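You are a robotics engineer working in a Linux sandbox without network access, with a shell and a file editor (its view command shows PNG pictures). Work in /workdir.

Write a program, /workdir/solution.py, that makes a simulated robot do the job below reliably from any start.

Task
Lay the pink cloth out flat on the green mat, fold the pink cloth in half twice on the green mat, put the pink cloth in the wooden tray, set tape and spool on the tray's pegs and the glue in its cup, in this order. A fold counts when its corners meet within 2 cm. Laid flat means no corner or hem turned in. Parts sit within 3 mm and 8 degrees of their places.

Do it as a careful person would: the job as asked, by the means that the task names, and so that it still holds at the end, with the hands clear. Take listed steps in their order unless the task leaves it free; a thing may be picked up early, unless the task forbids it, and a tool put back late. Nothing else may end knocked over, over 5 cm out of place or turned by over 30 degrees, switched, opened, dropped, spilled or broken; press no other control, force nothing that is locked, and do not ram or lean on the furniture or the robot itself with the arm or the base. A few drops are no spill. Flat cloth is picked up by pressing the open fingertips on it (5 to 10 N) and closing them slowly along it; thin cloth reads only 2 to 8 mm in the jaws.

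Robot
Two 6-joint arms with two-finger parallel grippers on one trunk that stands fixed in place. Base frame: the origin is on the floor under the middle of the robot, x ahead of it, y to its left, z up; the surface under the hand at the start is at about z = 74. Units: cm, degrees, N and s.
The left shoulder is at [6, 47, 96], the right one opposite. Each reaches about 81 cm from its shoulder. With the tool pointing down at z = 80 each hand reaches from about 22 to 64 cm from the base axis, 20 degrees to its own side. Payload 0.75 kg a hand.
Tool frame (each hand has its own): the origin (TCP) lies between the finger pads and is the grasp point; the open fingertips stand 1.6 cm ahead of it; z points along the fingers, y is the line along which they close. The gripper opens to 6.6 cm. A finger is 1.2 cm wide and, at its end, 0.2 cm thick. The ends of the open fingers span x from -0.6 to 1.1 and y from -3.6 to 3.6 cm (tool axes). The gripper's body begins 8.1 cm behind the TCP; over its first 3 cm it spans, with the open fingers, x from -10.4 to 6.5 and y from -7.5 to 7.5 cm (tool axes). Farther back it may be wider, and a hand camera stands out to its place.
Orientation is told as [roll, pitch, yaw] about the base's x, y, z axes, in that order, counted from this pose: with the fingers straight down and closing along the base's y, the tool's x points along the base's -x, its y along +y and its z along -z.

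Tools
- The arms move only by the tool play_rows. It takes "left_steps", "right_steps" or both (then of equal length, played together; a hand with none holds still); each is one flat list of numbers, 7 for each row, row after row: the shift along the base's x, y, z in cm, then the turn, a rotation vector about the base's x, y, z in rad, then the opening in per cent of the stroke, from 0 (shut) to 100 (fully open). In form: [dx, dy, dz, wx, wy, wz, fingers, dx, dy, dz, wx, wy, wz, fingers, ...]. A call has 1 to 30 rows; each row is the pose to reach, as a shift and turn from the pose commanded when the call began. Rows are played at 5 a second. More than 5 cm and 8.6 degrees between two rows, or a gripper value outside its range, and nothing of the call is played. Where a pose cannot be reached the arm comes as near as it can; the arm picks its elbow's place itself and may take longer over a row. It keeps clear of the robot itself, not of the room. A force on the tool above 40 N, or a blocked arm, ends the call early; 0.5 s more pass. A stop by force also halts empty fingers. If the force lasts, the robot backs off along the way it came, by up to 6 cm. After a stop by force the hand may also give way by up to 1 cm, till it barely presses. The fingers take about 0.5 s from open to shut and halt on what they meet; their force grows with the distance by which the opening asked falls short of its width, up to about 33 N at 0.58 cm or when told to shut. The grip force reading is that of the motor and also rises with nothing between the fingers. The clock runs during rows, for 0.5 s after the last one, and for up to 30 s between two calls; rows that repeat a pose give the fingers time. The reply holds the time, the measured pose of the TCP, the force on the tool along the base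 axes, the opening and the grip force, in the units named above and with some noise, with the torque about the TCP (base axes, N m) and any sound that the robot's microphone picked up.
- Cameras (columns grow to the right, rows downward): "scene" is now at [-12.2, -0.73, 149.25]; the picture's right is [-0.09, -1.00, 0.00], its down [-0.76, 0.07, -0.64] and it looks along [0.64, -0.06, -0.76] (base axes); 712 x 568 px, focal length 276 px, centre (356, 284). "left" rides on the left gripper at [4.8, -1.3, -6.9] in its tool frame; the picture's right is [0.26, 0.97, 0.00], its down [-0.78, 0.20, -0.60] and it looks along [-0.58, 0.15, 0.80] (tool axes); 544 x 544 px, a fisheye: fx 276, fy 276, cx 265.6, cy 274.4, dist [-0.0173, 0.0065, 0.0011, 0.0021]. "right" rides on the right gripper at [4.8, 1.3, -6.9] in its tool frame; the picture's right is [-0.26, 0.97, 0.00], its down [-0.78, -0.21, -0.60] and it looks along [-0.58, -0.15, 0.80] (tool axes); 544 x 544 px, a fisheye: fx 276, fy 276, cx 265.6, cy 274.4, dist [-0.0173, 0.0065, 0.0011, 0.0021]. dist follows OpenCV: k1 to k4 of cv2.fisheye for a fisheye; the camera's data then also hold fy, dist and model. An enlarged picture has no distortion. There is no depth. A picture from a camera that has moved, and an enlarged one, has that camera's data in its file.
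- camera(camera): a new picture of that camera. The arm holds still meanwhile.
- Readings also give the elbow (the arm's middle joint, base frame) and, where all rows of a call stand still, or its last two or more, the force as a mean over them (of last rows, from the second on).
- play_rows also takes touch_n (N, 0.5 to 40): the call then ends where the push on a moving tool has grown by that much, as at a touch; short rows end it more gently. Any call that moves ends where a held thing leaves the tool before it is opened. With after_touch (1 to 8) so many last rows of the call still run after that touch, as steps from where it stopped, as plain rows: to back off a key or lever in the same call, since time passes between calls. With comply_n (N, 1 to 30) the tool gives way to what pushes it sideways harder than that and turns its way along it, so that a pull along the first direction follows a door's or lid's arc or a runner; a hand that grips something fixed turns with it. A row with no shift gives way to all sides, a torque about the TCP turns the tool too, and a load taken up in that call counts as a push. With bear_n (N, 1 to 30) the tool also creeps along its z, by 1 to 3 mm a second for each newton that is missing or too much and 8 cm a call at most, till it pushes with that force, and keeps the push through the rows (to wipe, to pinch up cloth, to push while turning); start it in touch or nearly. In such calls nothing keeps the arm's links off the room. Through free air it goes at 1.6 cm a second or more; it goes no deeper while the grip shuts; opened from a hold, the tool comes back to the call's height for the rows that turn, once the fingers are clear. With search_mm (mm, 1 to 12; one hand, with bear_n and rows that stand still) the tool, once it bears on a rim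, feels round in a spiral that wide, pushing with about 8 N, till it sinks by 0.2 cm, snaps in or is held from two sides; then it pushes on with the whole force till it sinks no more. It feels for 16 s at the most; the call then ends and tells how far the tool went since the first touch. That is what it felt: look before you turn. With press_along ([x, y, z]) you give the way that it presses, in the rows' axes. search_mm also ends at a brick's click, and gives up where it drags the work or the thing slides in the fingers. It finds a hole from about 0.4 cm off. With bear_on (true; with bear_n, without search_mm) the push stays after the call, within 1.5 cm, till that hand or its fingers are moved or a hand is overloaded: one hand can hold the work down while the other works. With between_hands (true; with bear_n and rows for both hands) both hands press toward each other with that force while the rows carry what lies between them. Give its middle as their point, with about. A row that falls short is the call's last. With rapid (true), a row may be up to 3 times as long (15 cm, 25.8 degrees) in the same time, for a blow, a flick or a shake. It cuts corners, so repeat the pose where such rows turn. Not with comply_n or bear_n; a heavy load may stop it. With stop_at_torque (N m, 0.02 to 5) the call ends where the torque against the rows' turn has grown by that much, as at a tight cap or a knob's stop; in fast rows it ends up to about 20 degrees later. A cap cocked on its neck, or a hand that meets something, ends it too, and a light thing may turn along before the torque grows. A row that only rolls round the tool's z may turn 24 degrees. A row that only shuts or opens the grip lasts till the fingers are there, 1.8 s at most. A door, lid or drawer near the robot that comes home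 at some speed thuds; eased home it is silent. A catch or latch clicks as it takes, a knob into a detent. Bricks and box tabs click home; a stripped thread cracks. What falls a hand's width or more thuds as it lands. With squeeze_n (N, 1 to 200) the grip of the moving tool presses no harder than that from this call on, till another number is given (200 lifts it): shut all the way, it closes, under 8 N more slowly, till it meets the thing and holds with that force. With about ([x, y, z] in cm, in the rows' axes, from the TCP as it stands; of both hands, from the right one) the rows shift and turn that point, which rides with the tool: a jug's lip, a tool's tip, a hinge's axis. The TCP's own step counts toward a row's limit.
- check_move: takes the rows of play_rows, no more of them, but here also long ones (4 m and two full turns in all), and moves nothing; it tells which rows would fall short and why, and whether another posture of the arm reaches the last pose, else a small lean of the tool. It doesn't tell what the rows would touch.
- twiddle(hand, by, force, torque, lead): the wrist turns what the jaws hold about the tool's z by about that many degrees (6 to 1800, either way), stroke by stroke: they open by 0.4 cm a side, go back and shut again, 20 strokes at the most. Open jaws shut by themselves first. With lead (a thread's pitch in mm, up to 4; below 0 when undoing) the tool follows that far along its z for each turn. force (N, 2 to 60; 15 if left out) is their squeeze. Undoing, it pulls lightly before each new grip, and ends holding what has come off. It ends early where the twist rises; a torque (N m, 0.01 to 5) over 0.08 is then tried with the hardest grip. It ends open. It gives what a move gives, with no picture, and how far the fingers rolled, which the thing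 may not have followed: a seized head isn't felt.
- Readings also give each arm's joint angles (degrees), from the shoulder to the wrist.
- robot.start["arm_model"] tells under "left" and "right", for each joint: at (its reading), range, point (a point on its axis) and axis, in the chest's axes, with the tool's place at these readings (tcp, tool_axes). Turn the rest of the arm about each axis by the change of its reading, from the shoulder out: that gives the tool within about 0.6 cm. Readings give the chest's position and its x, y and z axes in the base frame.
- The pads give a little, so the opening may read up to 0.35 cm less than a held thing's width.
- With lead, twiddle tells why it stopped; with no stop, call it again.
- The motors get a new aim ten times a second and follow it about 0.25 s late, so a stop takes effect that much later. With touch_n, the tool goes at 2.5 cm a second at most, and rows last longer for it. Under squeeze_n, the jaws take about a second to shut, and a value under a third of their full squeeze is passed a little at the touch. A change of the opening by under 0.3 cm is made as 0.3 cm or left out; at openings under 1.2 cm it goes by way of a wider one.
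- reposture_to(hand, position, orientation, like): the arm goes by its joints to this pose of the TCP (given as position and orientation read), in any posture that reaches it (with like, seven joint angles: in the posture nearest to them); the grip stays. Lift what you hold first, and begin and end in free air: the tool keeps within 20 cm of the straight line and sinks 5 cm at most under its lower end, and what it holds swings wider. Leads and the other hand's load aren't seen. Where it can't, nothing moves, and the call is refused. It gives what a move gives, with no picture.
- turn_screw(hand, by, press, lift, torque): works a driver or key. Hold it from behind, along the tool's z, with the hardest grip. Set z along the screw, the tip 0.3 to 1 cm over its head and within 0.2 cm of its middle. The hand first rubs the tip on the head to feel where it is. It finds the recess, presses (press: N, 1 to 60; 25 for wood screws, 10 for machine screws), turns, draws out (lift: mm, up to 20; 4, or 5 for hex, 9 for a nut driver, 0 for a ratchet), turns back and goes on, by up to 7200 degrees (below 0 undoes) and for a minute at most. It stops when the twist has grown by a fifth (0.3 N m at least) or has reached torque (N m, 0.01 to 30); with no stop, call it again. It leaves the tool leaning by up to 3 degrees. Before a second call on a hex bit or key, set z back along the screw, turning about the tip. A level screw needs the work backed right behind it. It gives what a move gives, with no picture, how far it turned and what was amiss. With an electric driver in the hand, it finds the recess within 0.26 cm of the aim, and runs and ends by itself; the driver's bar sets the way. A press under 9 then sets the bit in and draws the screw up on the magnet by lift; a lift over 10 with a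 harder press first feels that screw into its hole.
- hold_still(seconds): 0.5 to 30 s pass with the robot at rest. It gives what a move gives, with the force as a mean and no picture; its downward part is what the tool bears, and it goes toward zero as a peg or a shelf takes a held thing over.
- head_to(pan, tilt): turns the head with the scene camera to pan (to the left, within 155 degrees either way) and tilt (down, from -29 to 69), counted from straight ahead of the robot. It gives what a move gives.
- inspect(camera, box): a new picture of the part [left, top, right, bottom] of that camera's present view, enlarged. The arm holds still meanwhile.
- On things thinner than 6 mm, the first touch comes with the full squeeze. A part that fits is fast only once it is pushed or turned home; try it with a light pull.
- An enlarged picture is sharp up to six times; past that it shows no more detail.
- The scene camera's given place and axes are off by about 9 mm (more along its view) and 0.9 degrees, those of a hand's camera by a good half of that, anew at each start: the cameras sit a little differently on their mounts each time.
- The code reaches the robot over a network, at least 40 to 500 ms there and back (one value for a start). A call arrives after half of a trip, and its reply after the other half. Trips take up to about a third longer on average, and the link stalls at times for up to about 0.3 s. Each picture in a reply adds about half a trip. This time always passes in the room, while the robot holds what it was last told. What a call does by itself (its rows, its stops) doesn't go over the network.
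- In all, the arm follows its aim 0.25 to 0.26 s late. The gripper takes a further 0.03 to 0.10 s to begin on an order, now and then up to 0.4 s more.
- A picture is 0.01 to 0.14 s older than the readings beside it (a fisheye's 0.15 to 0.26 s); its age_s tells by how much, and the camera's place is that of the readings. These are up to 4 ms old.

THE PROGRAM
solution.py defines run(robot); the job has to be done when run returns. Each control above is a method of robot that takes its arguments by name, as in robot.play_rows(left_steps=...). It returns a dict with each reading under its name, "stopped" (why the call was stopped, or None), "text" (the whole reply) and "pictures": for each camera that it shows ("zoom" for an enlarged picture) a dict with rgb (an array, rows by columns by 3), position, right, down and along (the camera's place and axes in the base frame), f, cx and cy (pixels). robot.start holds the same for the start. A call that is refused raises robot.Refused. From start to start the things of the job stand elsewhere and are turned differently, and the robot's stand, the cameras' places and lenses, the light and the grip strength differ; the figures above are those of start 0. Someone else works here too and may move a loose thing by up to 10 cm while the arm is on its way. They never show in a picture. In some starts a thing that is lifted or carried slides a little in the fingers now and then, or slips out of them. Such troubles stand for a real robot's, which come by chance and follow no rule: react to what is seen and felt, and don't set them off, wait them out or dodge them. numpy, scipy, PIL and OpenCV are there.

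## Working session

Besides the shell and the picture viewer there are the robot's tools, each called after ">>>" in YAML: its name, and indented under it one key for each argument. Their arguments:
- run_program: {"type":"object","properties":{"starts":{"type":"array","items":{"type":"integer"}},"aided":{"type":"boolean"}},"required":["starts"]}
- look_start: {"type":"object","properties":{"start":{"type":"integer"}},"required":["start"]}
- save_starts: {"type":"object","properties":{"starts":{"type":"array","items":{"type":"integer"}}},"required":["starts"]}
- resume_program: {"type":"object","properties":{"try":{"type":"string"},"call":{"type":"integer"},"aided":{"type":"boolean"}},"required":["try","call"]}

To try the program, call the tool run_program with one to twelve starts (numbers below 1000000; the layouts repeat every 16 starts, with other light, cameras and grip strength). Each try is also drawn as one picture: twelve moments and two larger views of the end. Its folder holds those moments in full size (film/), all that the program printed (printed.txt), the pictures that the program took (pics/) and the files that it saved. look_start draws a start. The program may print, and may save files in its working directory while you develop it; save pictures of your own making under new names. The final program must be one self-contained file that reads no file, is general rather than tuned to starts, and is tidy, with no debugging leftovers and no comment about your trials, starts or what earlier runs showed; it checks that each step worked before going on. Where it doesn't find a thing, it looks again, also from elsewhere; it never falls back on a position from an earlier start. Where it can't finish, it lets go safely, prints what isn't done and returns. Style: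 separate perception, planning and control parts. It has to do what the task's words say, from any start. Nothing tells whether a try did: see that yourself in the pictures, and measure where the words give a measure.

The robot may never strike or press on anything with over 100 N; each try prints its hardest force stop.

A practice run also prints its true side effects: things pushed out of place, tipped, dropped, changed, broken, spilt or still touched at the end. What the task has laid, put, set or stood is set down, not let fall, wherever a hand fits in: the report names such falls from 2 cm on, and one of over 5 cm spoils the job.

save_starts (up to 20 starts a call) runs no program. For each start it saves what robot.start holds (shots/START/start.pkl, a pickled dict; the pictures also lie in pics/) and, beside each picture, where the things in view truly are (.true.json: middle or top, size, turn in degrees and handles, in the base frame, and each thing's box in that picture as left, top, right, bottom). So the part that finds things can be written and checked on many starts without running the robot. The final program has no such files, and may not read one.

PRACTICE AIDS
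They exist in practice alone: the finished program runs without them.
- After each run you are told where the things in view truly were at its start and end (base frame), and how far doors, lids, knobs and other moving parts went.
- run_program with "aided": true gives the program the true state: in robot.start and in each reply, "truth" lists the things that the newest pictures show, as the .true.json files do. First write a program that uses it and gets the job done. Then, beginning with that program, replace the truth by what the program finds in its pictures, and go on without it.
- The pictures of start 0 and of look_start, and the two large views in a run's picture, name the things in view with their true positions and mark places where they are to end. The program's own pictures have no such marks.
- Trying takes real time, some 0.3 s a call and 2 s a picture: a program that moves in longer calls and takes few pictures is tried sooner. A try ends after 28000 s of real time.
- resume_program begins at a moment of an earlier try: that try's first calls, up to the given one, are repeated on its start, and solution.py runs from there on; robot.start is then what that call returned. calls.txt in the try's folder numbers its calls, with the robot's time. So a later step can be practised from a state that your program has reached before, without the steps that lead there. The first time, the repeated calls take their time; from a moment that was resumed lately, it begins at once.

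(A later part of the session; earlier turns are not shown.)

```bash
cd /workdir; cat src/30_part_vision.py src/40_arm.py src/50_plan.py src/55_part_plan.py
```

```text
# ======================================================================== perception: tray and parts

TRAY_Z = 74.5                    # its floor, and the plate with the pegs and the cup
TRAY_RIM_Z = 76.6
TRAY_HALF = 12.5                 # the tray's frame lies in the middle of its box
TRAY_NEAR = -21.5


class Part(NamedTuple):
    """A round part. Rings are (radius, height over the foot); those on top are seen whole."""
    name: str
    radius: float
    height: float
    colour: tuple
    painted: tuple               # rings that show the colour
    bare: tuple                  # rings that do not
    rims: tuple                  # rings that show as edges
    flank: tuple                 # radius and heights of the side whose outline shows
    grip: float                  # height of the fingertips over the foot
    squeeze: float
    seat: tuple                  # its place in the tray's frame
    lip: float                   # height of its peg or cup


PARTS = (
    Part("tape", 2.7, 1.6, ((48, 74), 70, 28), ((1.8, 1.6), (2.3, 1.6)), ((1.0, 1.6), (3.3, 1.6)),
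         ((1.33, 1.6), (2.7, 1.6), (2.7, 0.0)), (2.7, 0.3, 1.3), 0.35, 20.0, (-17.3, 8.2), 1.85),
    Part("spool", 1.9, 4.0, ((3, 14), 115, 25), ((1.75, 0.6), (1.75, 1.3), (1.75, 2.0)), ((1.3, 4.0), (2.7, 0.0)),
         ((0.52, 4.0), (1.9, 4.0), (1.9, 0.0), (1.75, 0.25)), (1.75, 0.5, 2.8), 0.6, 40.0, (-17.32, 0.0), 3.0),
    Part("glue", 1.7, 9.4, ((104, 122), 110, 35), ((1.7, 2.7), (1.7, 3.4), (1.7, 4.1)), ((1.7, 1.2), (1.7, 5.5)),
         ((1.7, 0.05), (1.7, 2.2), (1.7, 4.6), (0.95, 6.5), (0.22, 9.4)), (1.7, 0.4, 5.6), 3.0, 18.0, (-17.3, -8.0), 1.9),
)


def nearest_edges(view, image, points, ways, reach):
    """Across each model edge, the picture's strongest edge within reach: its pixel, normal and clarity."""
    pixels = view.pixels(points)
    ways = view.pixels(points + 0.01 * ways) - pixels
    normals = ways[:, ::-1] * [1, -1] / np.maximum(np.linalg.norm(ways, axis=1, keepdims=True), 1e-9)
    steps = np.arange(-reach - 1.0, reach + 1.1, 0.25)
    lines = (pixels[:, None] + steps[:, None] * normals[:, None]).astype(np.float32)
    profiles = cv2.remap(image, lines[..., 0], lines[..., 1], cv2.INTER_CUBIC, borderMode=cv2.BORDER_REPLICATE)
    contrast = np.linalg.norm(profiles[:, 8:] - profiles[:, :-8], axis=2)
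    best = (np.sqrt(contrast) * np.exp(-0.3 * (steps[4:-4] / reach) ** 2)).argmax(1)
    clarity = np.clip(contrast.max(1) / (profiles.mean((1, 2)) + 30.0) / 0.15 - 0.3, 0.0, 1.0)
    return pixels + steps[4:-4][best, None] * normals, normals, clarity * view.shows(points)


def fit_edges(view, edges, start, spread, reaches):
    """Moves a model until its edges lie on the picture's.

    edges(x) gives points on the model's edges and the edges' directions. spread is how far each
    parameter is expected to be from start. Returns the parameters and the share of points that fit.
    """
    image = cv2.GaussianBlur(view.rgb.astype(np.float32), (0, 0), 0.8)
    x = np.array(start, float)
    for reach in reaches:
        targets, normals, weights = nearest_edges(view, image, *edges(x), reach)

        def misfit(x):
            miss = ((view.pixels(edges(x)[0]) - targets) * normals).sum(1) * 3.0 / reach
            return np.r_[weights * np.sign(miss) * np.sqrt(np.log1p(miss ** 2)), (x - start) / spread]

        x = least_squares(misfit, x, x_scale=spread, max_nfev=12).x
    points, ways = edges(x)
    targets, _, weights = nearest_edges(view, image, points, ways, 9)
    fitting = (np.linalg.norm(view.pixels(points) - targets, axis=1) < 2.2) & (weights > 0.2)
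    return x, fitting.sum() / max(view.shows(points).sum(), 0.4 * len(points))


def segment(a, b, count):
    return np.linspace(a, b, count), np.tile(unit(np.subtract(b, a)), (count, 1))


def joined(pieces):
    return tuple(np.concatenate(column, -2) for column in zip(*pieces))


def fit_tray(view, tray):
    """The tray's frame from the edges of its plate, or None."""
    ends = [np.array([TRAY_NEAR, side * TRAY_HALF, TRAY_Z]) for side in (1, -1)]
    points, ways = joined([segment(*ends, 50)] + [segment(end, end + [8.0, 0.0, 0.0], 25) for end in ends])

    def edges(x):
        return points @ turn("z", x[2]).T + at(x, 0.0), ways @ turn("z", x[2]).T

    x, share = fit_edges(view, edges, np.r_[tray.origin, tray.yaw], np.array([1.0, 1.0, 2.0]), (14, 7, 3))
    return Frame(x[:2], x[2]) if share > 0.55 else None


def find_tray(view, centre):
    top = TopView(view, centre, 40.0, TRAY_Z, 0.15)
    contour = largest_contour(cv2.morphologyEx(colour_mask(top.rgb, (13, 28), 50, 70), cv2.MORPH_OPEN, disc(5)))
    if contour is None or cv2.contourArea(contour) * top.cell ** 2 < 200.0:
        return None
    edge = top.to_base(contour[:, 0]).astype(np.float32)
    box = cv2.boxPoints(cv2.minAreaRect(edge))
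    axes = Frame(np.zeros(2), wrap(bearing(box[1] - box[0]), 90.0))
    local = axes.to_local(edge)
    left = local[:, 1].max()
    near = np.percentile(local[local[:, 0] < local[:, 0].min() + 4.0, 0], 30)
    rough = Frame(axes.to_base([near - TRAY_NEAR, left - TRAY_HALF]), axes.yaw)
    return fit_tray(view, fit_tray(view, rough) or rough)


def rings_seen(part, rings, eye, count):
    """Points and directions on what an eye sees of these rings; eye is taken from the part's foot."""
    facing = np.arctan2(eye[..., 1], eye[..., 0])[..., None]
    distance = np.maximum(np.hypot(eye[..., 0], eye[..., 1]), 1e-6)[..., None]
    pieces = []
    for radius, z in rings:
        half = 3.05 if z == part.height else 0.9 * np.arccos(np.minimum(radius / distance, 0.95))
        angles = facing + half * np.linspace(-1.0, 1.0, count)
        out = np.stack([np.cos(angles), np.sin(angles), np.zeros_like(angles)], -1)
        pieces.append((radius * out + z * UP, np.cross(UP, out)))
    return joined(pieces)


def colour_score(view, part, feet):
    """How well the part's colour shows where it would if the part stood at each of these feet, up to 1."""
    mask = colour_mask(view.rgb, *part.colour)

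    def share(rings):
        return view.sample(mask, feet[:, None] + rings_seen(part, rings, view.p - feet, 7)[0]).mean(1)

    return share(part.painted) - 1.5 * share(part.bare)


def fit_part(view, part, foot, axes, spread):
    """The foot and the axis of a part from its edges, and the share of them that fit.

    The part may shift along the three axes and lean about the first two, by about spread (cm, rad).
    """
    aslant = norm((view.p - foot)[:2]) > part.radius + 1.2
    rims = [rim for rim in part.rims if aslant or rim[1] > part.height / 2]

    def pose(x):
        lean = turn_by(axes[:, :2] @ x[3:])
        return foot + axes @ x[:3] + part.grip * (UP - lean @ UP), lean

    def edges(x):
        place, lean = pose(x)
        eye = (view.p - place) @ lean
        radius, low, high = part.flank
        graze = math.degrees(math.acos(min(radius / norm(eye[:2]), 0.95)))
        sides = [radius * toward(bearing(eye) + way * graze) for way in (1, -1) if aslant]
        points, ways = joined([rings_seen(part, rims, eye, 24)] + [segment(at(s, low), at(s, high), 8) for s in sides])
        return place + points @ lean.T, ways @ lean.T

    x, share = fit_edges(view, edges, np.zeros(5), np.array(spread), (12, 7, 4))
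    place, lean = pose(x)
    return place, lean @ UP, share


def find_part(view, part, centre, half, z=TABLE_Z):
    """The foot of a part that stands upright at this level within a square, or None."""
    steps = np.arange(-half, half, max(half / 80.0, 0.1))
    feet = np.array([[centre[0] + x, centre[1] + y, z] for x in steps for y in steps])
    scores = colour_score(view, part, feet)
    if scores.max() < 0.5:
        return None
    best = (scores > scores.max() - 0.12) & (np.linalg.norm(feet - feet[scores.argmax()], axis=1) < 1.5)
    foot, _, share = fit_part(view, part, feet[best].mean(0), np.eye(3), (0.4, 0.4, 0.01, 0.001, 0.001))
    return foot if share > 0.35 else None

# ======================================================================== arm model

class Place(NamedTuple):
    """Where a hand is to be: its fingertips, its front's heading, and the fingers' tilt to the front and left."""
    p: np.ndarray
    heading: float
    tilt: float = 0.0
    roll: float = 0.0

    def moved(self, shift):
        return self._replace(p=self.p + shift)

    def at_height(self, z):
        return self._replace(p=at(self.p, z))


class Arm:
    """Kinematics of one arm, and the errors of its readings as learnt from views of the mat."""

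    # Joint zeros (6), give under gravity (3), base shift (3), camera shift (3) and turn (3).
    USUAL = np.r_[np.radians([0, 1.0, -1.2, 0, 0, 0, -0.6, 1.9, 0.0]), np.zeros(9)]
    SPREAD = np.r_[np.radians([1.5, 1, 1, 4, 3, 4, 0.3, 0.4, 0.3]), 1.5, 1.5, 0.3, 0.7, 0.7, 0.9,
                   np.radians([0.4, 0.4, 0.4])]
    FRICTION = np.radians([0.22, 0.68, 0.52, 0.3, 0.42, 0.28])
    WRIST_REACH = 58.3
    MOST_SPIN = 145.0

    def __init__(self, side, start):
        model = start["arm_model"][side]
        points = np.array(model["point"], float)
        self.shoulder = np.array(start["chest position"], float) + points[1]
        self.upper, self.fore = norm(points[3] - points[1]), norm(points[5] - points[3])
        self.hand = norm(np.array(model["tcp"]) - points[5])
        self.side = side
        p, R = self.read_pose(start)
        camera = View(start["pictures"][side])
        self.mount_p, self.mount_R = R.T @ (camera.p - p), R.T @ camera.R
        self.errors = self.USUAL.copy()
        self.sightings, self.tip_rays = [], []

    def read_pose(self, reply):
        return (np.array(reply[self.side + "_position"], float),
                turn("xyz", reply[self.side + "_orientation"]) @ TOOL_DOWN)

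    def forward(self, q):
        q = np.asarray(q, float)
        waist, upper, fore = q[..., 0], q[..., 1], q[..., 1] + q[..., 2]
        R = (Rotation.from_euler("ZY", np.stack([waist, fore], -1))
             * Rotation.from_euler("ZYZ", q[..., 3:])).as_matrix()
        out = self.upper * np.sin(upper) + self.fore * np.sin(fore)
        rise = self.upper * np.cos(upper) + self.fore * np.cos(fore)
        wrist = self.shoulder + np.stack([out * np.cos(waist), out * np.sin(waist), rise], -1)
        return wrist + self.hand * R[..., 2], R

    def inverse(self, p, R):
        wrist = p - self.hand * R[:, 2] - self.shoulder
        a, b = self.upper, self.fore
        d = min(norm(wrist), a + b - 0.3)
        waist = math.atan2(wrist[1], wrist[0])
        upper = math.atan2(norm(wrist[:2]), wrist[2]) - math.acos((a * a + d * d - b * b) / (2 * a * d))
        elbow = math.pi - math.acos((a * a + b * b - d * d) / (2 * a * b))
        forearm = Rotation.from_euler("ZY", [waist, upper + elbow])
        return np.r_[waist, upper, elbow, (forearm.inv() * Rotation.from_matrix(R)).as_euler("ZYZ")]

    def deviation(self, q, errors):
        """True minus read joint angles."""
        fore = q[..., 1] + q[..., 2]
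        hand = 8.0 * np.sin(fore + q[..., 4])
        elbow = self.fore * np.sin(fore) + hand
        shoulder = self.upper * np.sin(q[..., 1]) + elbow
        zero = np.zeros_like(hand)
        give = np.stack([zero, errors[6] * shoulder, errors[7] * elbow, zero, errors[8] * hand, zero], -1)
        return errors[:6] + give / 50.0

    def true_pose(self, q, errors=None):
        errors = self.errors if errors is None else errors
        p, R = self.forward(q + self.deviation(q, errors))
        return p + errors[9:12], R

    def camera_pose(self, q, errors):
        p, R = self.true_pose(q, errors)
        return p + R @ (self.mount_p + errors[12:15]), R @ turn_by(errors[15:]) @ self.mount_R

    def joints_for(self, place):
        """The joint readings at which the hand truly is at this place."""
        R = self.rotation(place)
        q = self.inverse(place.p - R @ TIPS - self.errors[9:12], R)
        return q - self.deviation(q, self.errors)

    def joints_at(self, view):
        R = view.R @ self.mount_R.T
        return self.inverse(view.p - R @ self.mount_p, R)

    def corrected(self, view):
        return view.posed(*self.camera_pose(self.joints_at(view), self.errors))

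    def learn_fingertips(self, view):
        in_tool = view.posed(self.mount_p, self.mount_R)
        self.tip_rays.append(in_tool.rays(find_fingertips(in_tool)))

    def learn(self, view, located):
        """Take in one picture whose true camera pose is known, and fit the errors anew."""
        self.sightings.append((self.joints_at(view), located.p, located.R))
        q, places, axes = (np.array(column) for column in zip(*self.sightings))
        tips = np.array([[TIP_CORNER_X, sign * STROKE / 2, TIP_AHEAD] for sign in (-1, 1)])
        rays = np.median(self.tip_rays, 0) if self.tip_rays else np.zeros((2, 3))

        def misfit(x):
            errors = self.USUAL + x * self.SPREAD
            p, R = self.camera_pose(q, errors)
            tip_miss = np.cross(rays @ turn_by(errors[15:]).T, tips - self.mount_p - errors[12:15])
            return np.r_[(p - places).ravel() / 0.06, turn_vector(R @ axes.transpose(0, 2, 1)).ravel() / 0.002,
                         tip_miss.ravel() / 0.03, x]

        start = (self.errors - self.USUAL) / self.SPREAD
        self.errors = self.USUAL + least_squares(misfit, start, loss="soft_l1", f_scale=3.0).x * self.SPREAD

    def azimuth(self, p):
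        return bearing(np.asarray(p[:2]) - self.shoulder[:2])

    def spin(self, p, heading):
        return wrap(heading - self.azimuth(p))

    def allowed(self, place):
        """The place with the nearest heading that the wrist's last joint can take."""
        spin = np.clip(self.spin(place.p, place.heading), -self.MOST_SPIN, self.MOST_SPIN)
        return place._replace(heading=self.azimuth(place.p) + spin)

    def overreach(self, p, fingers):
        """How far the wrist would be beyond its reach with the fingers pointing this way."""
        wrist = p - (self.hand + TIP_AHEAD) * fingers - self.errors[9:12]
        return np.linalg.norm(wrist - self.shoulder, axis=-1) - self.WRIST_REACH

    def rotation(self, place):
        """The tool's axes at a place, leaning outward by as much as the reach demands."""
        R = turn("ZYX", [place.heading, -place.tilt, place.roll]) @ TOOL_DOWN
        if self.overreach(place.p, R[:, 2]) <= 0:
            return R
        axis = at(toward(self.azimuth(place.p) - 90.0), 0.0)
        leans = turn_by(np.radians(np.arange(0.0, 85.0, 0.5))[:, None] * axis) @ R
        beyond = np.maximum(self.overreach(place.p, leans[:, :, 2]), 0.0)
        return leans[beyond.argmin()]

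    def level_tilt(self, p, heading):
        """The least tilt that reaches p with both fingertips equally high, or None."""
        for tilt in sorted(range(-34, 45, 2), key=abs):
            if self.overreach(p, turn("ZY", [heading, -tilt]) @ -UP) <= -0.2:
                return float(tilt)
        return None



# ======================================================================== planning

PINCH_WIDTH = 6.0
ALONG_HEMS = (0, 20, -20, 45, -45, 180, 135, -135, 90, -90)
ACROSS_EDGE = (90, -90, 70, -70, 110, -110)


class Pinch(NamedTuple):
    """Fingertips pressed on the cloth round a point; the hand slides along while they shut.

    swing is the hand's heading less the direction in which the cloth leaves it.
    """
    place: Place
    middle: np.ndarray
    width: float
    swing: float
    slide: np.ndarray = np.zeros(2)

    def contacts(self):
        across = toward(self.place.heading + 90.0) * self.width / 2
        return np.array([self.middle + across, self.middle - across])


def pinch_at(arm, middle, heading, swing=0.0, width=PINCH_WIDTH):
    """The pinch whose fingertips' lowest edge is at this point, or None if it is out of reach."""
    tilt = arm.level_tilt(at(middle, MAT_Z + 3.0), heading)
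    if tilt is None or abs(arm.spin(middle, heading)) > Arm.MOST_SPIN:
        return None
    edge = turn("ZY", [heading, -tilt]) @ TOOL_DOWN @ [0.55 * np.clip(tilt / 6.0, -1.0, 1.0), 0.0, 0.0]
    return Pinch(Place(at(middle, MAT_Z) - edge, heading, tilt), middle, width, swing)


def plan_pinch(arm, corner, swings=ALONG_HEMS):
    """The best pinch next to a corner, or None.

    The fingers close across the corner's bisector with both tips on the cloth, or along it
    with the outer tip just off the cloth.
    """
    half_angle = math.radians(np.clip(corner.angle, 70.0, 140.0) / 2)
    options = []
    for rank, swing in enumerate(swings):
        across = abs(math.cos(math.radians(swing))) * PINCH_WIDTH / 2
        along = abs(math.sin(math.radians(swing))) * PINCH_WIDTH / 2
        inset = -0.6 if swings is ACROSS_EDGE else across / math.tan(half_angle) + 0.85 / math.sin(half_angle)
        pinch = pinch_at(arm, corner.xy + corner.inward * (along + inset), bearing(corner.inward) + swing, swing)
        if pinch:
            options.append((6.0 * rank + abs(pinch.place.tilt), rank, pinch))
    return min(options)[2] if options else None


def heap_corners(outline):
    """Corners of a heap; sharp ones that stand out come first."""
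    return sorted(outline.corners(150.0), key=lambda c: max(c.angle, 55.0) - 3.0 * norm(c.xy - outline.middle))


def shoulders(outline, grip, sign):
    """Where the folds that run from a held corner meet the far hems; first that on the trail's side of this sign."""
    points = outline.points - grip
    length = np.linalg.norm(points, axis=1)
    aside = sign * cross2(unit(points[length.argmax()]), points)
    usable = (length > 24.0) & (length < CLOTH + 1.0)
    return [outline.farthest(lambda _: np.where(usable, way * aside + 0.15 * length, -99.0)) for way in (1, -1)]


def trailing_corners(outline, grip, other):
    """Corners of a cloth laid down from two hands; those next to the first hand's corner come first."""
    along = unit(other - grip)
    depth = np.abs(cross2(along, outline.points - grip))

    def rank(corner):
        offset = corner.xy - grip
        return (-abs(cross2(along, offset)) + 0.35 * (offset @ along) + max(corner.angle - 100.0, 0.0) / 15.0
                + 2.0 * max(norm(offset) - CLOTH - 1.0, 0.0))

    corners = [c for c in outline.corners(155.0) if norm(c.xy - grip) > 19.0
               and abs(cross2(along, c.xy - grip)) > 0.6 * depth.max()]
    return sorted(corners, key=rank)


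def share_hems(outline, arms):
    """For each hem within reach, which hand takes which end; clear hems and near ones come first."""
    shares = []
    for hem in find_hems(outline) if outline.area > 0.42 * CLOTH ** 2 else ():
        way = bearing(hem.second.xy - hem.first.xy)
        ends = dict(zip(SIDES, (hem.first, hem.second) if way < 0 else (hem.second, hem.first)))
        if abs(abs(way) - 90.0) < 60.0 and all(plan_pinch(arms[side], end) for side, end in ends.items()):
            shares.append((hem.doubt + (2.5 if way > 0 else 0.0), ends))
    return [ends for _, ends in sorted(shares, key=lambda share: share[0])]


def spread_middle(mat):
    """Where on the mat the open cloth is best within both arms' reach."""
    room = MAT_HALF - CLOTH / 2 - 2.0
    return mat.to_base(np.clip(mat.to_local([42.5, 0.0]), -room, room))


class Room:
    """What stands about the tray, for telling how clear of it a hand and its load stay."""
    DECK = (19.3, 83.6)          # the robot's own deck ends at this x, and is this high

    def __init__(self, arm, tray, standing):
        self.arm, self.tray = arm, tray
        self.posts = [(foot, part.radius, foot[2] + part.height) for part, foot in standing.items()]
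        self.posts += [(tray.to_base(part.seat), radius, TRAY_Z + part.lip) for part, radius in zip(PARTS, (1.2, 0.5, 2.3))]
        self.posts.append((arm.shoulder, 9.0, arm.shoulder[2]))

    def clearance(self, points):
        z = points[:, 2]
        gaps = [np.maximum(np.linalg.norm(points[:, :2] - xy[:2], axis=1) - radius, z - top) for xy, radius, top in self.posts]
        gaps.append(np.maximum(np.abs(self.tray.to_local(points)).max(1) - TRAY_HALF, z - TRAY_RIM_Z))
        gaps.append(np.maximum(points[:, 0] - self.DECK[0], z - self.DECK[1]))
        return float(np.min(gaps))

    def hand_clearance(self, place, opening):
        fingers = [(x * (0.65 + 0.28 * h), side * (opening / 2 + thick * min(0.25 + 0.38 * h, 2.6)), -h)
                   for h in (0.0, 1.2, 2.5, 4.0, 6.0, 8.0) for x in (-1, 0, 1) for side in (-1, 1) for thick in (0, 1)]
        body = [(x, y * half, -9.7) for x, half in ((-10.7, 3.0), (-7.0, 4.0), (-3.0, 7.5), (0.0, 7.5), (3.0, 7.5))
                for y in (-1.0, -0.5, 0.0, 0.5, 1.0)]
        camera = [(x, y, -7.5) for x in (4.0, 6.2) for y in (-3.0, 0.0, 3.0)]
        return self.clearance(place.p + np.array(fingers + body + camera) @ self.arm.rotation(place).T)

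    def grasp(self, part, foot):
        """The grasp from above that stays clearest, is little tilted and needs little turning afterwards."""
        def merit(place):
            clearance = min(self.hand_clearance(place.moved(rise * UP), grasp_opening(part)) for rise in (0.0, 2.0, 4.0))
            return min(clearance, 1.3) - abs(place.tilt) / 60.0 - abs(place.heading - self.tray.yaw) / 200.0

        places = [Place(foot + part.grip * UP, heading, tilt) for heading in range(-105, 106, 15) for tilt in (0, -10, -20)]
        return max(places, key=merit)

    def route(self, part, start, end):
        """Places that take a held part round whatever stands between, staying low for as long as they can."""
        def clearance(path):
            ring = np.array([at(part.radius * toward(a), z - part.grip) for a in range(0, 360, 30) for z in (0.0, part.height)])
            places = [Place(*(np.add(m, u * np.subtract(n, m)) for m, n in zip(a, b)))
                      for a, b in zip([start] + path, path) for u in np.linspace(0.1, 1.0, 10)]
            return min(min(self.clearance(place.p + ring), self.hand_clearance(place, 2 * part.radius)) for place in places)

        way, options = unit((end.p - start.p)[:2]), []
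        for level, aside, back in itertools.product((0.0, 1.5, 7.0), (0.0, 4.0, -4.0, 8.0, -8.0), (5.5, 11.0)):
            via = end._replace(p=at(end.p[:2] - back * way + aside * way[::-1] * [-1, 1], end.p[2] + level))
            for rise in (start.p[2] + 1.3, via.p[2]):
                path = [start.at_height(rise), via._replace(heading=(start.heading + end.heading) / 2), end.moved(level * UP), end]
                options.append((clearance(path[:3]), path))
                if options[-1][0] > 0.3:
                    return path
        return max(options, key=lambda option: option[0])[1]


def grasp_opening(part):
    return min(2 * part.radius + 1.7, STROKE)
```

```bash
cd /workdir; cat src/60_control.py src/90_parts.py
```

```text
# ======================================================================== control

class Rig:
    """Moves the hands in true coordinates and takes calibrated pictures."""

    def __init__(self, robot):
        self.robot, self.reply = robot, robot.start
        self.arms = {side: Arm(side, robot.start) for side in SIDES}
        self.lag = {side: np.zeros(6) for side in SIDES}
        self.opening = {side: STROKE for side in SIDES}
        self.empty = {side: 0.0 for side in SIDES}
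        self.aim = {}
        for side, arm in self.arms.items():
            p, R = arm.read_pose(robot.start)
            self.aim[side] = Place(p + R @ TIPS, bearing(-R[:, 0]))
        self.scene = self.given_scene = View(robot.start["pictures"]["scene"])
        self.mat = None

    # ---- readings

    def joints(self, side):
        arm = self.arms[side]
        return arm.inverse(*arm.read_pose(self.reply))

    def pose(self, side):
        return self.arms[side].true_pose(self.joints(side))

    def place(self, side):
        return self.aim[side]._replace(p=self.tips(side))

    def tips(self, side):
        p, R = self.pose(side)
        return p + R @ TIPS

    def width(self, side):
        return self.reply[side + "_width"]

    # ---- pictures

    def scene_view(self, points):
        """An enlarged picture of the scene camera that shows these points."""
        pixels = self.scene.pixels(points)
        size = np.array(self.scene.rgb.shape[1::-1])
        box = np.r_[np.clip(pixels.min(0), 0, size - 20), np.clip(pixels.max(0), 20, size)]
        reply = self.robot.inspect(camera="scene", box=[int(v) for v in box])
        return View(reply["pictures"]["zoom"]).posed(self.scene.p, self.scene.R)

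    def table_view(self, centre, half, height=5.0):
        half = np.broadcast_to(half, 2)
        return self.scene_view([at(centre[:2] + half * [i, j], z) for i in (-1, 1) for j in (-1, 1)
                                for z in (TABLE_Z, TABLE_Z + height)])

    def hand_view(self, side, learn=False):
        """A hand camera's picture; with learn, the mat in it also refines the arm's model."""
        arm = self.arms[side]
        view = View(self.robot.camera(camera=side)["pictures"][side])
        if learn:
            guess = arm.corrected(view)
            located = locate_on_mat(guess, self.mat)
            if located and (len(arm.sightings) < 3 or norm(located.p - guess.p) < 1.0):
                if len(arm.tip_rays) < 5 and self.width(side) > STROKE - 0.1:
                    arm.learn_fingertips(view)
                arm.learn(view, located)
        return arm.corrected(view)

    # ---- motion

    def _leg(self, starts, ends, speed):
        """Joint readings for the rows of one straight leg, the same number for each hand."""
        spins = {s: [self.arms[s].spin(e.p, e.heading) for e in (starts[s], ends[s])] for s in ends}
        size = max(max(norm(ends[s].p - starts[s].p), abs(spins[s][1] - spins[s][0]) / 3,
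                       norm(np.subtract(ends[s][2:], starts[s][2:])) / 3) for s in ends)
        shares = np.linspace(0.0, 1.0, 2 + int(size / 1.5))
        tracks, effort = {}, np.full(len(shares) - 1, 1e-6)
        for side, end in ends.items():
            arm, start, track = self.arms[side], starts[side], []
            for u in shares:
                p = start.p + u * (end.p - start.p)
                heading = arm.azimuth(p) + np.interp(u, (0, 1), spins[side])
                lean = start[2:] + u * np.subtract(end[2:], start[2:])
                track.append(arm.joints_for(Place(p, heading, *lean)))
            tracks[side] = np.unwrap(track, axis=0)
            p, R = arm.forward(tracks[side])
            turns = np.linalg.norm(turn_vector(R[1:] @ R[:-1].transpose(0, 2, 1)), axis=1)
            effort = np.max([effort, np.linalg.norm(np.diff(p, axis=0), axis=1) / speed, np.degrees(turns) / 6.8], 0)
        run = np.r_[0.0, np.cumsum(effort)]
        marks = np.linspace(0.0, run[-1], math.ceil(run[-1]) + 1)
        return {s: np.array([np.interp(marks, run, joint) for joint in t.T]).T for s, t in tracks.items()}

    def _commands(self, side, track):
        """Commanded joints for a track, led ahead of it by each joint's friction band."""
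        now = self.joints(side)
        fade = np.clip(1.0 - np.arange(len(track)) / min(len(track) - 1, 6), 0.0, 1.0)[:, None]
        track = track + fade * (now - track[0])
        lags, anchor = [self.lag[side]], now.copy()
        for q in track[1:]:
            moves = np.abs(q - anchor) > 0.001
            lags.append(np.where(moves, np.sign(q - anchor) * Arm.FRICTION, lags[-1]))
            anchor[moves] = q[moves]
        self.lag[side] = lags[-1]
        return track + np.array(lags)

    def follow(self, paths, speed=3.6, settle=0, opening=None, may_stop=False, **options):
        """Moves one or both hands through lists of places; speed is in cm a row."""
        starts, legs = {side: self.place(side) for side in paths}, []
        for ends in zip(*paths.values()):
            ends = dict(zip(paths, ends))
            legs.append(self._leg(starts, ends, speed))
            starts = ends
        poses = {}
        for side in paths:
            track = np.vstack([legs[0][side][:1]] + [leg[side][1:] for leg in legs])
            poses[side] = self._commands(side, track)
            self.aim[side] = starts[side]
            if opening is not None:
                self.opening[side] = opening
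        while self._too_long(poses).any():
            gaps = np.nonzero(self._too_long(poses))[0]
            poses = {s: np.insert(q, gaps + 1, (q[gaps] + q[gaps + 1]) / 2, 0) for s, q in poses.items()}
        poses = {s: self.arms[s].forward(np.vstack([q] + [q[-1:]] * settle)) for s, q in poses.items()}
        count = len(next(iter(poses.values()))[0]) - 1
        bounds = np.linspace(0, count, math.ceil(count / 30) + 1).round().astype(int)
        for first, last in zip(bounds[:-1], bounds[1:]):
            rows = {side: np.c_[p[first + 1:last + 1] - p[first], turn_vector(R[first + 1:last + 1] @ R[first].T),
                                np.full(last - first, self.opening[side])] for side, (p, R) in poses.items()}
            stopped = self.play(rows, **options)
            if stopped:
                for side in paths:
                    self.lag[side] = np.zeros(6)
                    self.aim[side] = self.place(side)._replace(heading=bearing(self.pose(side)[1][:, 1]) - 90.0)
                if may_stop:
                    return stopped
                raise Trouble(stopped)
        return None

    def _too_long(self, commands):
        long = False
        for side, q in commands.items():
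            p, R = self.arms[side].forward(q)
            turns = np.linalg.norm(turn_vector(R[1:] @ R[:-1].transpose(0, 2, 1)), axis=1)
            long = long | (np.linalg.norm(np.diff(p, axis=0), axis=1) > 4.9) | (np.degrees(turns) > 8.4)
        return long

    def play(self, rows, **options):
        """Plays rows whose last column is the opening in cm; returns why it stopped, if it did."""
        scale = [1, 1, 1, 1, 1, 1, 100.0 / STROKE]
        steps = {side + "_steps": [round(float(v), 5) for v in (np.asarray(r) * scale).ravel()]
                 for side, r in rows.items()}
        self.reply = self.robot.play_rows(**steps, **options)
        return self.reply["stopped"]

    def go(self, side, *places, **options):
        return self.follow({side: places}, **options)

    def reach(self, side, place, tolerance, tries=3, speed=2.0):
        """Goes to a place and corrects until the hand is there."""
        for _ in range(tries):
            if norm(self.tips(side) - place.p) < tolerance:
                break
            self.go(side, place, settle=1, speed=speed)

    def home_in(self, side, place, tolerance):
        """Comes down to a place the same way each time, so that the joints' friction repeats, till it is met."""
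        back = 0.8 * toward(self.arms[side].azimuth(place.p) + 140.0)
        via = place.moved(at(back, 1.0))._replace(roll=place.roll + 1.5)
        for _ in range(4):
            self.go(side, via, place, speed=0.7, settle=1)
            if norm(self.tips(side) - place.p) < tolerance:
                break

    def sink(self, side, depth, **options):
        """Goes slowly straight down, with no allowance for joints that turn round."""
        depths = np.linspace(0.0, depth, 2 + int(depth / 0.2))[1:]
        return self.play({side: [[0, 0, -d, 0, 0, 0, self.opening[side]] for d in depths]}, **options)

    def fingers(self, sides, *openings, **options):
        """Works the fingers through these openings while the hands stand still."""
        for side in sides:
            self.opening[side] = openings[-1]
        return self.play({side: [[0, 0, 0, 0, 0, 0, w] for w in openings] for side in sides}, **options)

    def rest_place(self, side):
        p = at(self.arms[side].shoulder[:2] + 27.0 * toward(-SIGN[side] * 8.0), 102.0)
        return Place(p, self.arms[side].azimuth(p))

    def park(self, *sides):
        """Lifts open hands and takes them out of the scene camera's way."""
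        raised = {s: self.place(s).at_height(max(self.tips(s)[2], 86.0)) for s in sides}
        self.follow({s: [raised[s], self.rest_place(s)] for s in sides})

    def look_closely(self, spots):
        """Pictures of the hand cameras, each from where it sees its spot clear of the fingers."""
        paths = {}
        for side, spot in spots.items():
            above = spot.moved(self.arms[side].rotation(spot.moved(9.0 * UP)) @ [-3.5, 0.0, -9.5])
            now = self.place(side)
            level = max(above.p[2], TABLE_Z + 12.0)
            paths[side] = [now.at_height(max(now.p[2], level)), above.at_height(level + 1.0), above]
        self.follow(paths, opening=STROKE, settle=2)
        return {side: self.hand_view(side, learn=True) for side in spots}

    def clear_of_fingers(self, side, view, points):
        """Which points a hand's camera sees well, on its own side of the fingertips."""
        p, R = self.pose(side)
        normal = np.cross(R[:, 1], p + R @ [TIP_CORNER_X + 0.4, 0.0, TIP_AHEAD] - view.p)
        rays = points - view.p
        ahead = rays @ view.R[:, 2] / np.linalg.norm(rays, axis=-1)
        return (rays @ normal * (normal @ R[:, 0]) > 0) & (ahead > math.cos(0.92))

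    def press(self, slides, force, opening):
        """Presses the fingertips on the table; then the hands slide along it while the fingers go to this opening."""
        rows = {}
        for side, slide in slides.items():
            steps = 2 if max(map(norm, slides.values())) < 0.1 else 7
            shares = np.r_[np.zeros(12), np.linspace(0.0, 1.0, steps + 1)[1:], np.ones(2 if steps > 2 else 0)]
            widths = self.opening[side] + shares * (opening - self.opening[side])
            rows[side] = np.c_[np.outer(shares, slide), np.zeros((len(shares), 4)), widths]
            self.opening[side] = opening
        return self.play(rows, bear_n=force, press_along=[0, 0, -1])

    def pinch(self, pinches, force=6.0):
        """Presses the open fingertips on the cloth and shuts them along it."""
        above = {}
        for side, pinch in pinches.items():
            radial = pinch.middle - self.arms[side].shoulder[:2]
            drift = unit(radial) * np.interp(norm(radial), (30.0, 48.0), (0.0, 0.55))
            above[side] = pinch.place.moved(at(-drift, 0.6))
        self.follow({s: [p.moved(4.0 * UP), p] for s, p in above.items()}, speed=2.0, settle=1,
                    opening=max(pinch.width for pinch in pinches.values()))
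        for side, place in above.items():
            self.reach(side, place, 0.4, tries=1)
        self.press({side: pinch.slide for side, pinch in pinches.items()}, force, 0.0)

    def holds(self, side):
        return self.opening[side] == 0.0 and self.width(side) > self.empty[side] + 0.105

    # ---- calibration

    def calibrate(self):
        """Ties the scene camera and both arms to the mat, whose lines give true poses."""
        self.follow({side: [self.rest_place(side)] for side in SIDES}, opening=0.0, settle=3)
        self.empty = {side: self.width(side) for side in SIDES}
        self.scene = self.given_scene = View(self.robot.camera(camera="scene")["pictures"]["scene"])
        mat = find_mat(self.scene)
        if mat is None:
            raise Trouble("the mat is not in view")
        view = self.table_view(mat.origin, MAT_HALF + 4.0, 0.0)
        mat = find_mat(view) or mat
        fit = fit_grid(view, mat.yaw, rough=False)
        if fit is not None:
            R, phase, height = fit
            view = view.posed(at(view.p, MAT_Z + height), turn("z", mat.yaw) @ R)
            mat = mat._replace(origin=(find_mat(view) or mat).origin)
            mat = mat._replace(origin=mat.to_base(wrap(mat.to_local(view.p) - phase, 2.0)))
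            self.scene = self.scene.posed(view.p, view.R)
        self.mat = mat
        near = ((-15, 16, 86, 0), (-14, 17, 82, 55), (6, 17, 83, -10), (-3, 4, 84, -35))
        turns = {"left": (0, 1, 2, 3), "right": (3, 2, 1, 0)}
        for step in range(4):
            paths = {}
            for side in SIDES:
                x, y, z, spin = near[turns[side][step]]
                p = at(mat.to_base([x, SIGN[side] * y]), z)
                paths[side] = [Place(p, self.arms[side].azimuth(p) + SIGN[side] * spin)]
            self.follow(paths, opening=STROKE, settle=2)
            for side in SIDES:
                self.hand_view(side, learn=True)
        if min(len(arm.sightings) for arm in self.arms.values()) < 2:
            raise Trouble("the hand cameras do not see the mat")



# ======================================================================== the job: parts

class Hold(NamedTuple):
    """A held part's foot and axis in the tool's axes, the foot counted from the fingertips."""
    foot: np.ndarray
    axis: np.ndarray


class Setter:
    """Sets the parts on their pegs and in the cup, with the right hand."""
    SIDE = "right"

    def __init__(self, rig):
        self.rig, self.arm = rig, rig.arms[self.SIDE]
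        self.tray = None

    def survey(self):
        """Finds the tray, and where the parts stand."""
        rig = self.rig
        rig.park(self.SIDE)
        centre = rig.mat.to_base([0.0, -38.0])
        view = rig.table_view(centre, (28.0, 30.0), 10.0)
        self.tray = find_tray(view, centre)
        if self.tray is None:
            raise Trouble("the tray is not in view")
        standing = {}
        for part in PARTS:
            foot = find_part(view, part, self.tray.to_base([-14.0, 0.0]), 32.0)
            if foot is not None and self.level_at(foot) != TABLE_Z:
                foot = find_part(view, part, foot, 2.0, self.level_at(foot))
            if foot is not None:
                standing[part] = foot
        return standing

    def level_at(self, xy):
        x, y = self.tray.to_local(xy)
        if TRAY_NEAR - 1.0 < x < TRAY_HALF and abs(y) < TRAY_HALF + 1.0:
            return TRAY_Z
        return MAT_Z if np.abs(self.rig.mat.to_local(xy)).max() < MAT_HALF else TABLE_Z

    def is_seated(self, part, foot):
        return foot is not None and norm(self.tray.to_local(foot) - part.seat) < 0.35

    def run(self):
        for _ in range(7):
            try:
                standing = self.survey()
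                todo = [part for part in PARTS if not self.is_seated(part, standing.get(part))]
                if not todo:
                    return
                if todo[0] not in standing:
                    raise Trouble(f"the {todo[0].name} is not in view")
                foot = standing.pop(todo[0])
                self.set(todo[0], foot, Room(self.arm, self.tray, standing))
            except Trouble as trouble:
                print("setting:", trouble)
                self.let_go()
        raise Trouble("not all parts are in their places")

    def let_go(self):
        rig = self.rig
        rig.fingers([self.SIDE], min(max(rig.width(self.SIDE) + 1.2, 4.5), STROKE))

    def set(self, part, foot, room):
        rig, side = self.rig, self.SIDE
        hold = self.pick(part, foot, room)
        above = self.over_seat(part, hold, part.lip + 0.7)
        rig.go(side, *room.route(part, rig.place(side), above), speed=2.0, settle=2)
        if not any(self.insert(part, hold) for _ in range(3)):
            raise Trouble(f"the {part.name} does not go home")
        rig.fingers([side], grasp_opening(part))
        rig.go(side, rig.place(side).moved((part.height - part.grip + 2.0) * UP), speed=1.5)

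    def pick(self, part, expected, room):
        rig, side = self.rig, self.SIDE
        grasp = room.grasp(part, expected)
        above = grasp.at_height(expected[2] + max(part.height, 3.0) + 1.5)
        rig.go(side, above.at_height(TABLE_Z + 15.0), above, opening=STROKE, settle=2)
        foot, _, share = fit_part(rig.hand_view(side), part, expected, np.eye(3), (0.4, 0.4, 0.01, 0.001, 0.001))
        if share < 0.35 or norm(foot - expected) > 1.0:
            raise Trouble(f"the {part.name} is not where it was")
        grasp = grasp._replace(p=foot + part.grip * UP)
        rig.opening[side] = grasp_opening(part)
        rig.home_in(side, grasp.at_height(foot[2] + part.height + 0.5), 0.2)
        rig.go(side, grasp, speed=1.0, settle=1)
        rig.fingers([side], 0.0, 0.0, squeeze_n=part.squeeze)
        if abs(rig.width(side) - 2 * part.radius + 0.2) > 0.5:
            raise Trouble(f"the {part.name} is not in the hand")
        R = rig.pose(side)[1]
        return Hold((foot - rig.tips(side)) @ R * [1, 0, 1], UP @ R * [1, 0, 1])

    def over_seat(self, part, hold, height):
        """The place at which the held part stands upright, this high over its seat."""
        tilt = math.degrees(math.atan2(-hold.axis[0], -hold.axis[2]))
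        place = Place(at(self.tray.to_base(part.seat), TRAY_Z + height), self.tray.yaw, tilt)
        return place.moved(-self.arm.rotation(place) @ hold.foot)

    def sight(self, part, hold):
        """Sees the tray and the held part in one picture; returns how the part is held."""
        rig = self.rig
        view, tips, R = rig.hand_view(self.SIDE), rig.tips(self.SIDE), rig.pose(self.SIDE)[1]
        self.tray = fit_tray(view, self.tray) or self.tray
        foot, axis, share = fit_part(view, part, tips + R @ hold.foot, turn("z", rig.aim[self.SIDE].heading),
                                     (0.2, 0.05, 0.06, 0.003, 0.02))
        if share < 0.35:
            raise Trouble(f"the {part.name} has shifted in the hand")
        return Hold((foot - tips) @ R, axis @ R)

    def height_over_seat(self, hold):
        return (self.rig.tips(self.SIDE) + self.rig.pose(self.SIDE)[1] @ hold.foot)[2] - TRAY_Z

    def insert(self, part, hold):
        """One try at lowering the part onto its seat; after a miss it is over the seat again."""
        rig, side = self.rig, self.SIDE
        hold = self.sight(part, hold)
        rig.home_in(side, self.over_seat(part, hold, part.lip + 0.3), 0.08)
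        rig.sink(side, 1.2, touch_n=5.0)
        if self.height_over_seat(hold) > part.lip - 0.55:
            rig.fingers([side], 0.0, 0.0, 0.0, bear_n=6.0, search_mm=3, press_along=[0, 0, -1])
        hold = self.sight(part, hold)
        if self.height_over_seat(hold) > part.lip - 0.55:
            rig.go(side, self.over_seat(part, hold, part.lip + 0.7), speed=1.0, settle=2)
            return False
        rig.go(side, self.over_seat(part, hold, 0.0), speed=0.6, settle=1, may_stop=True)
        return True
```

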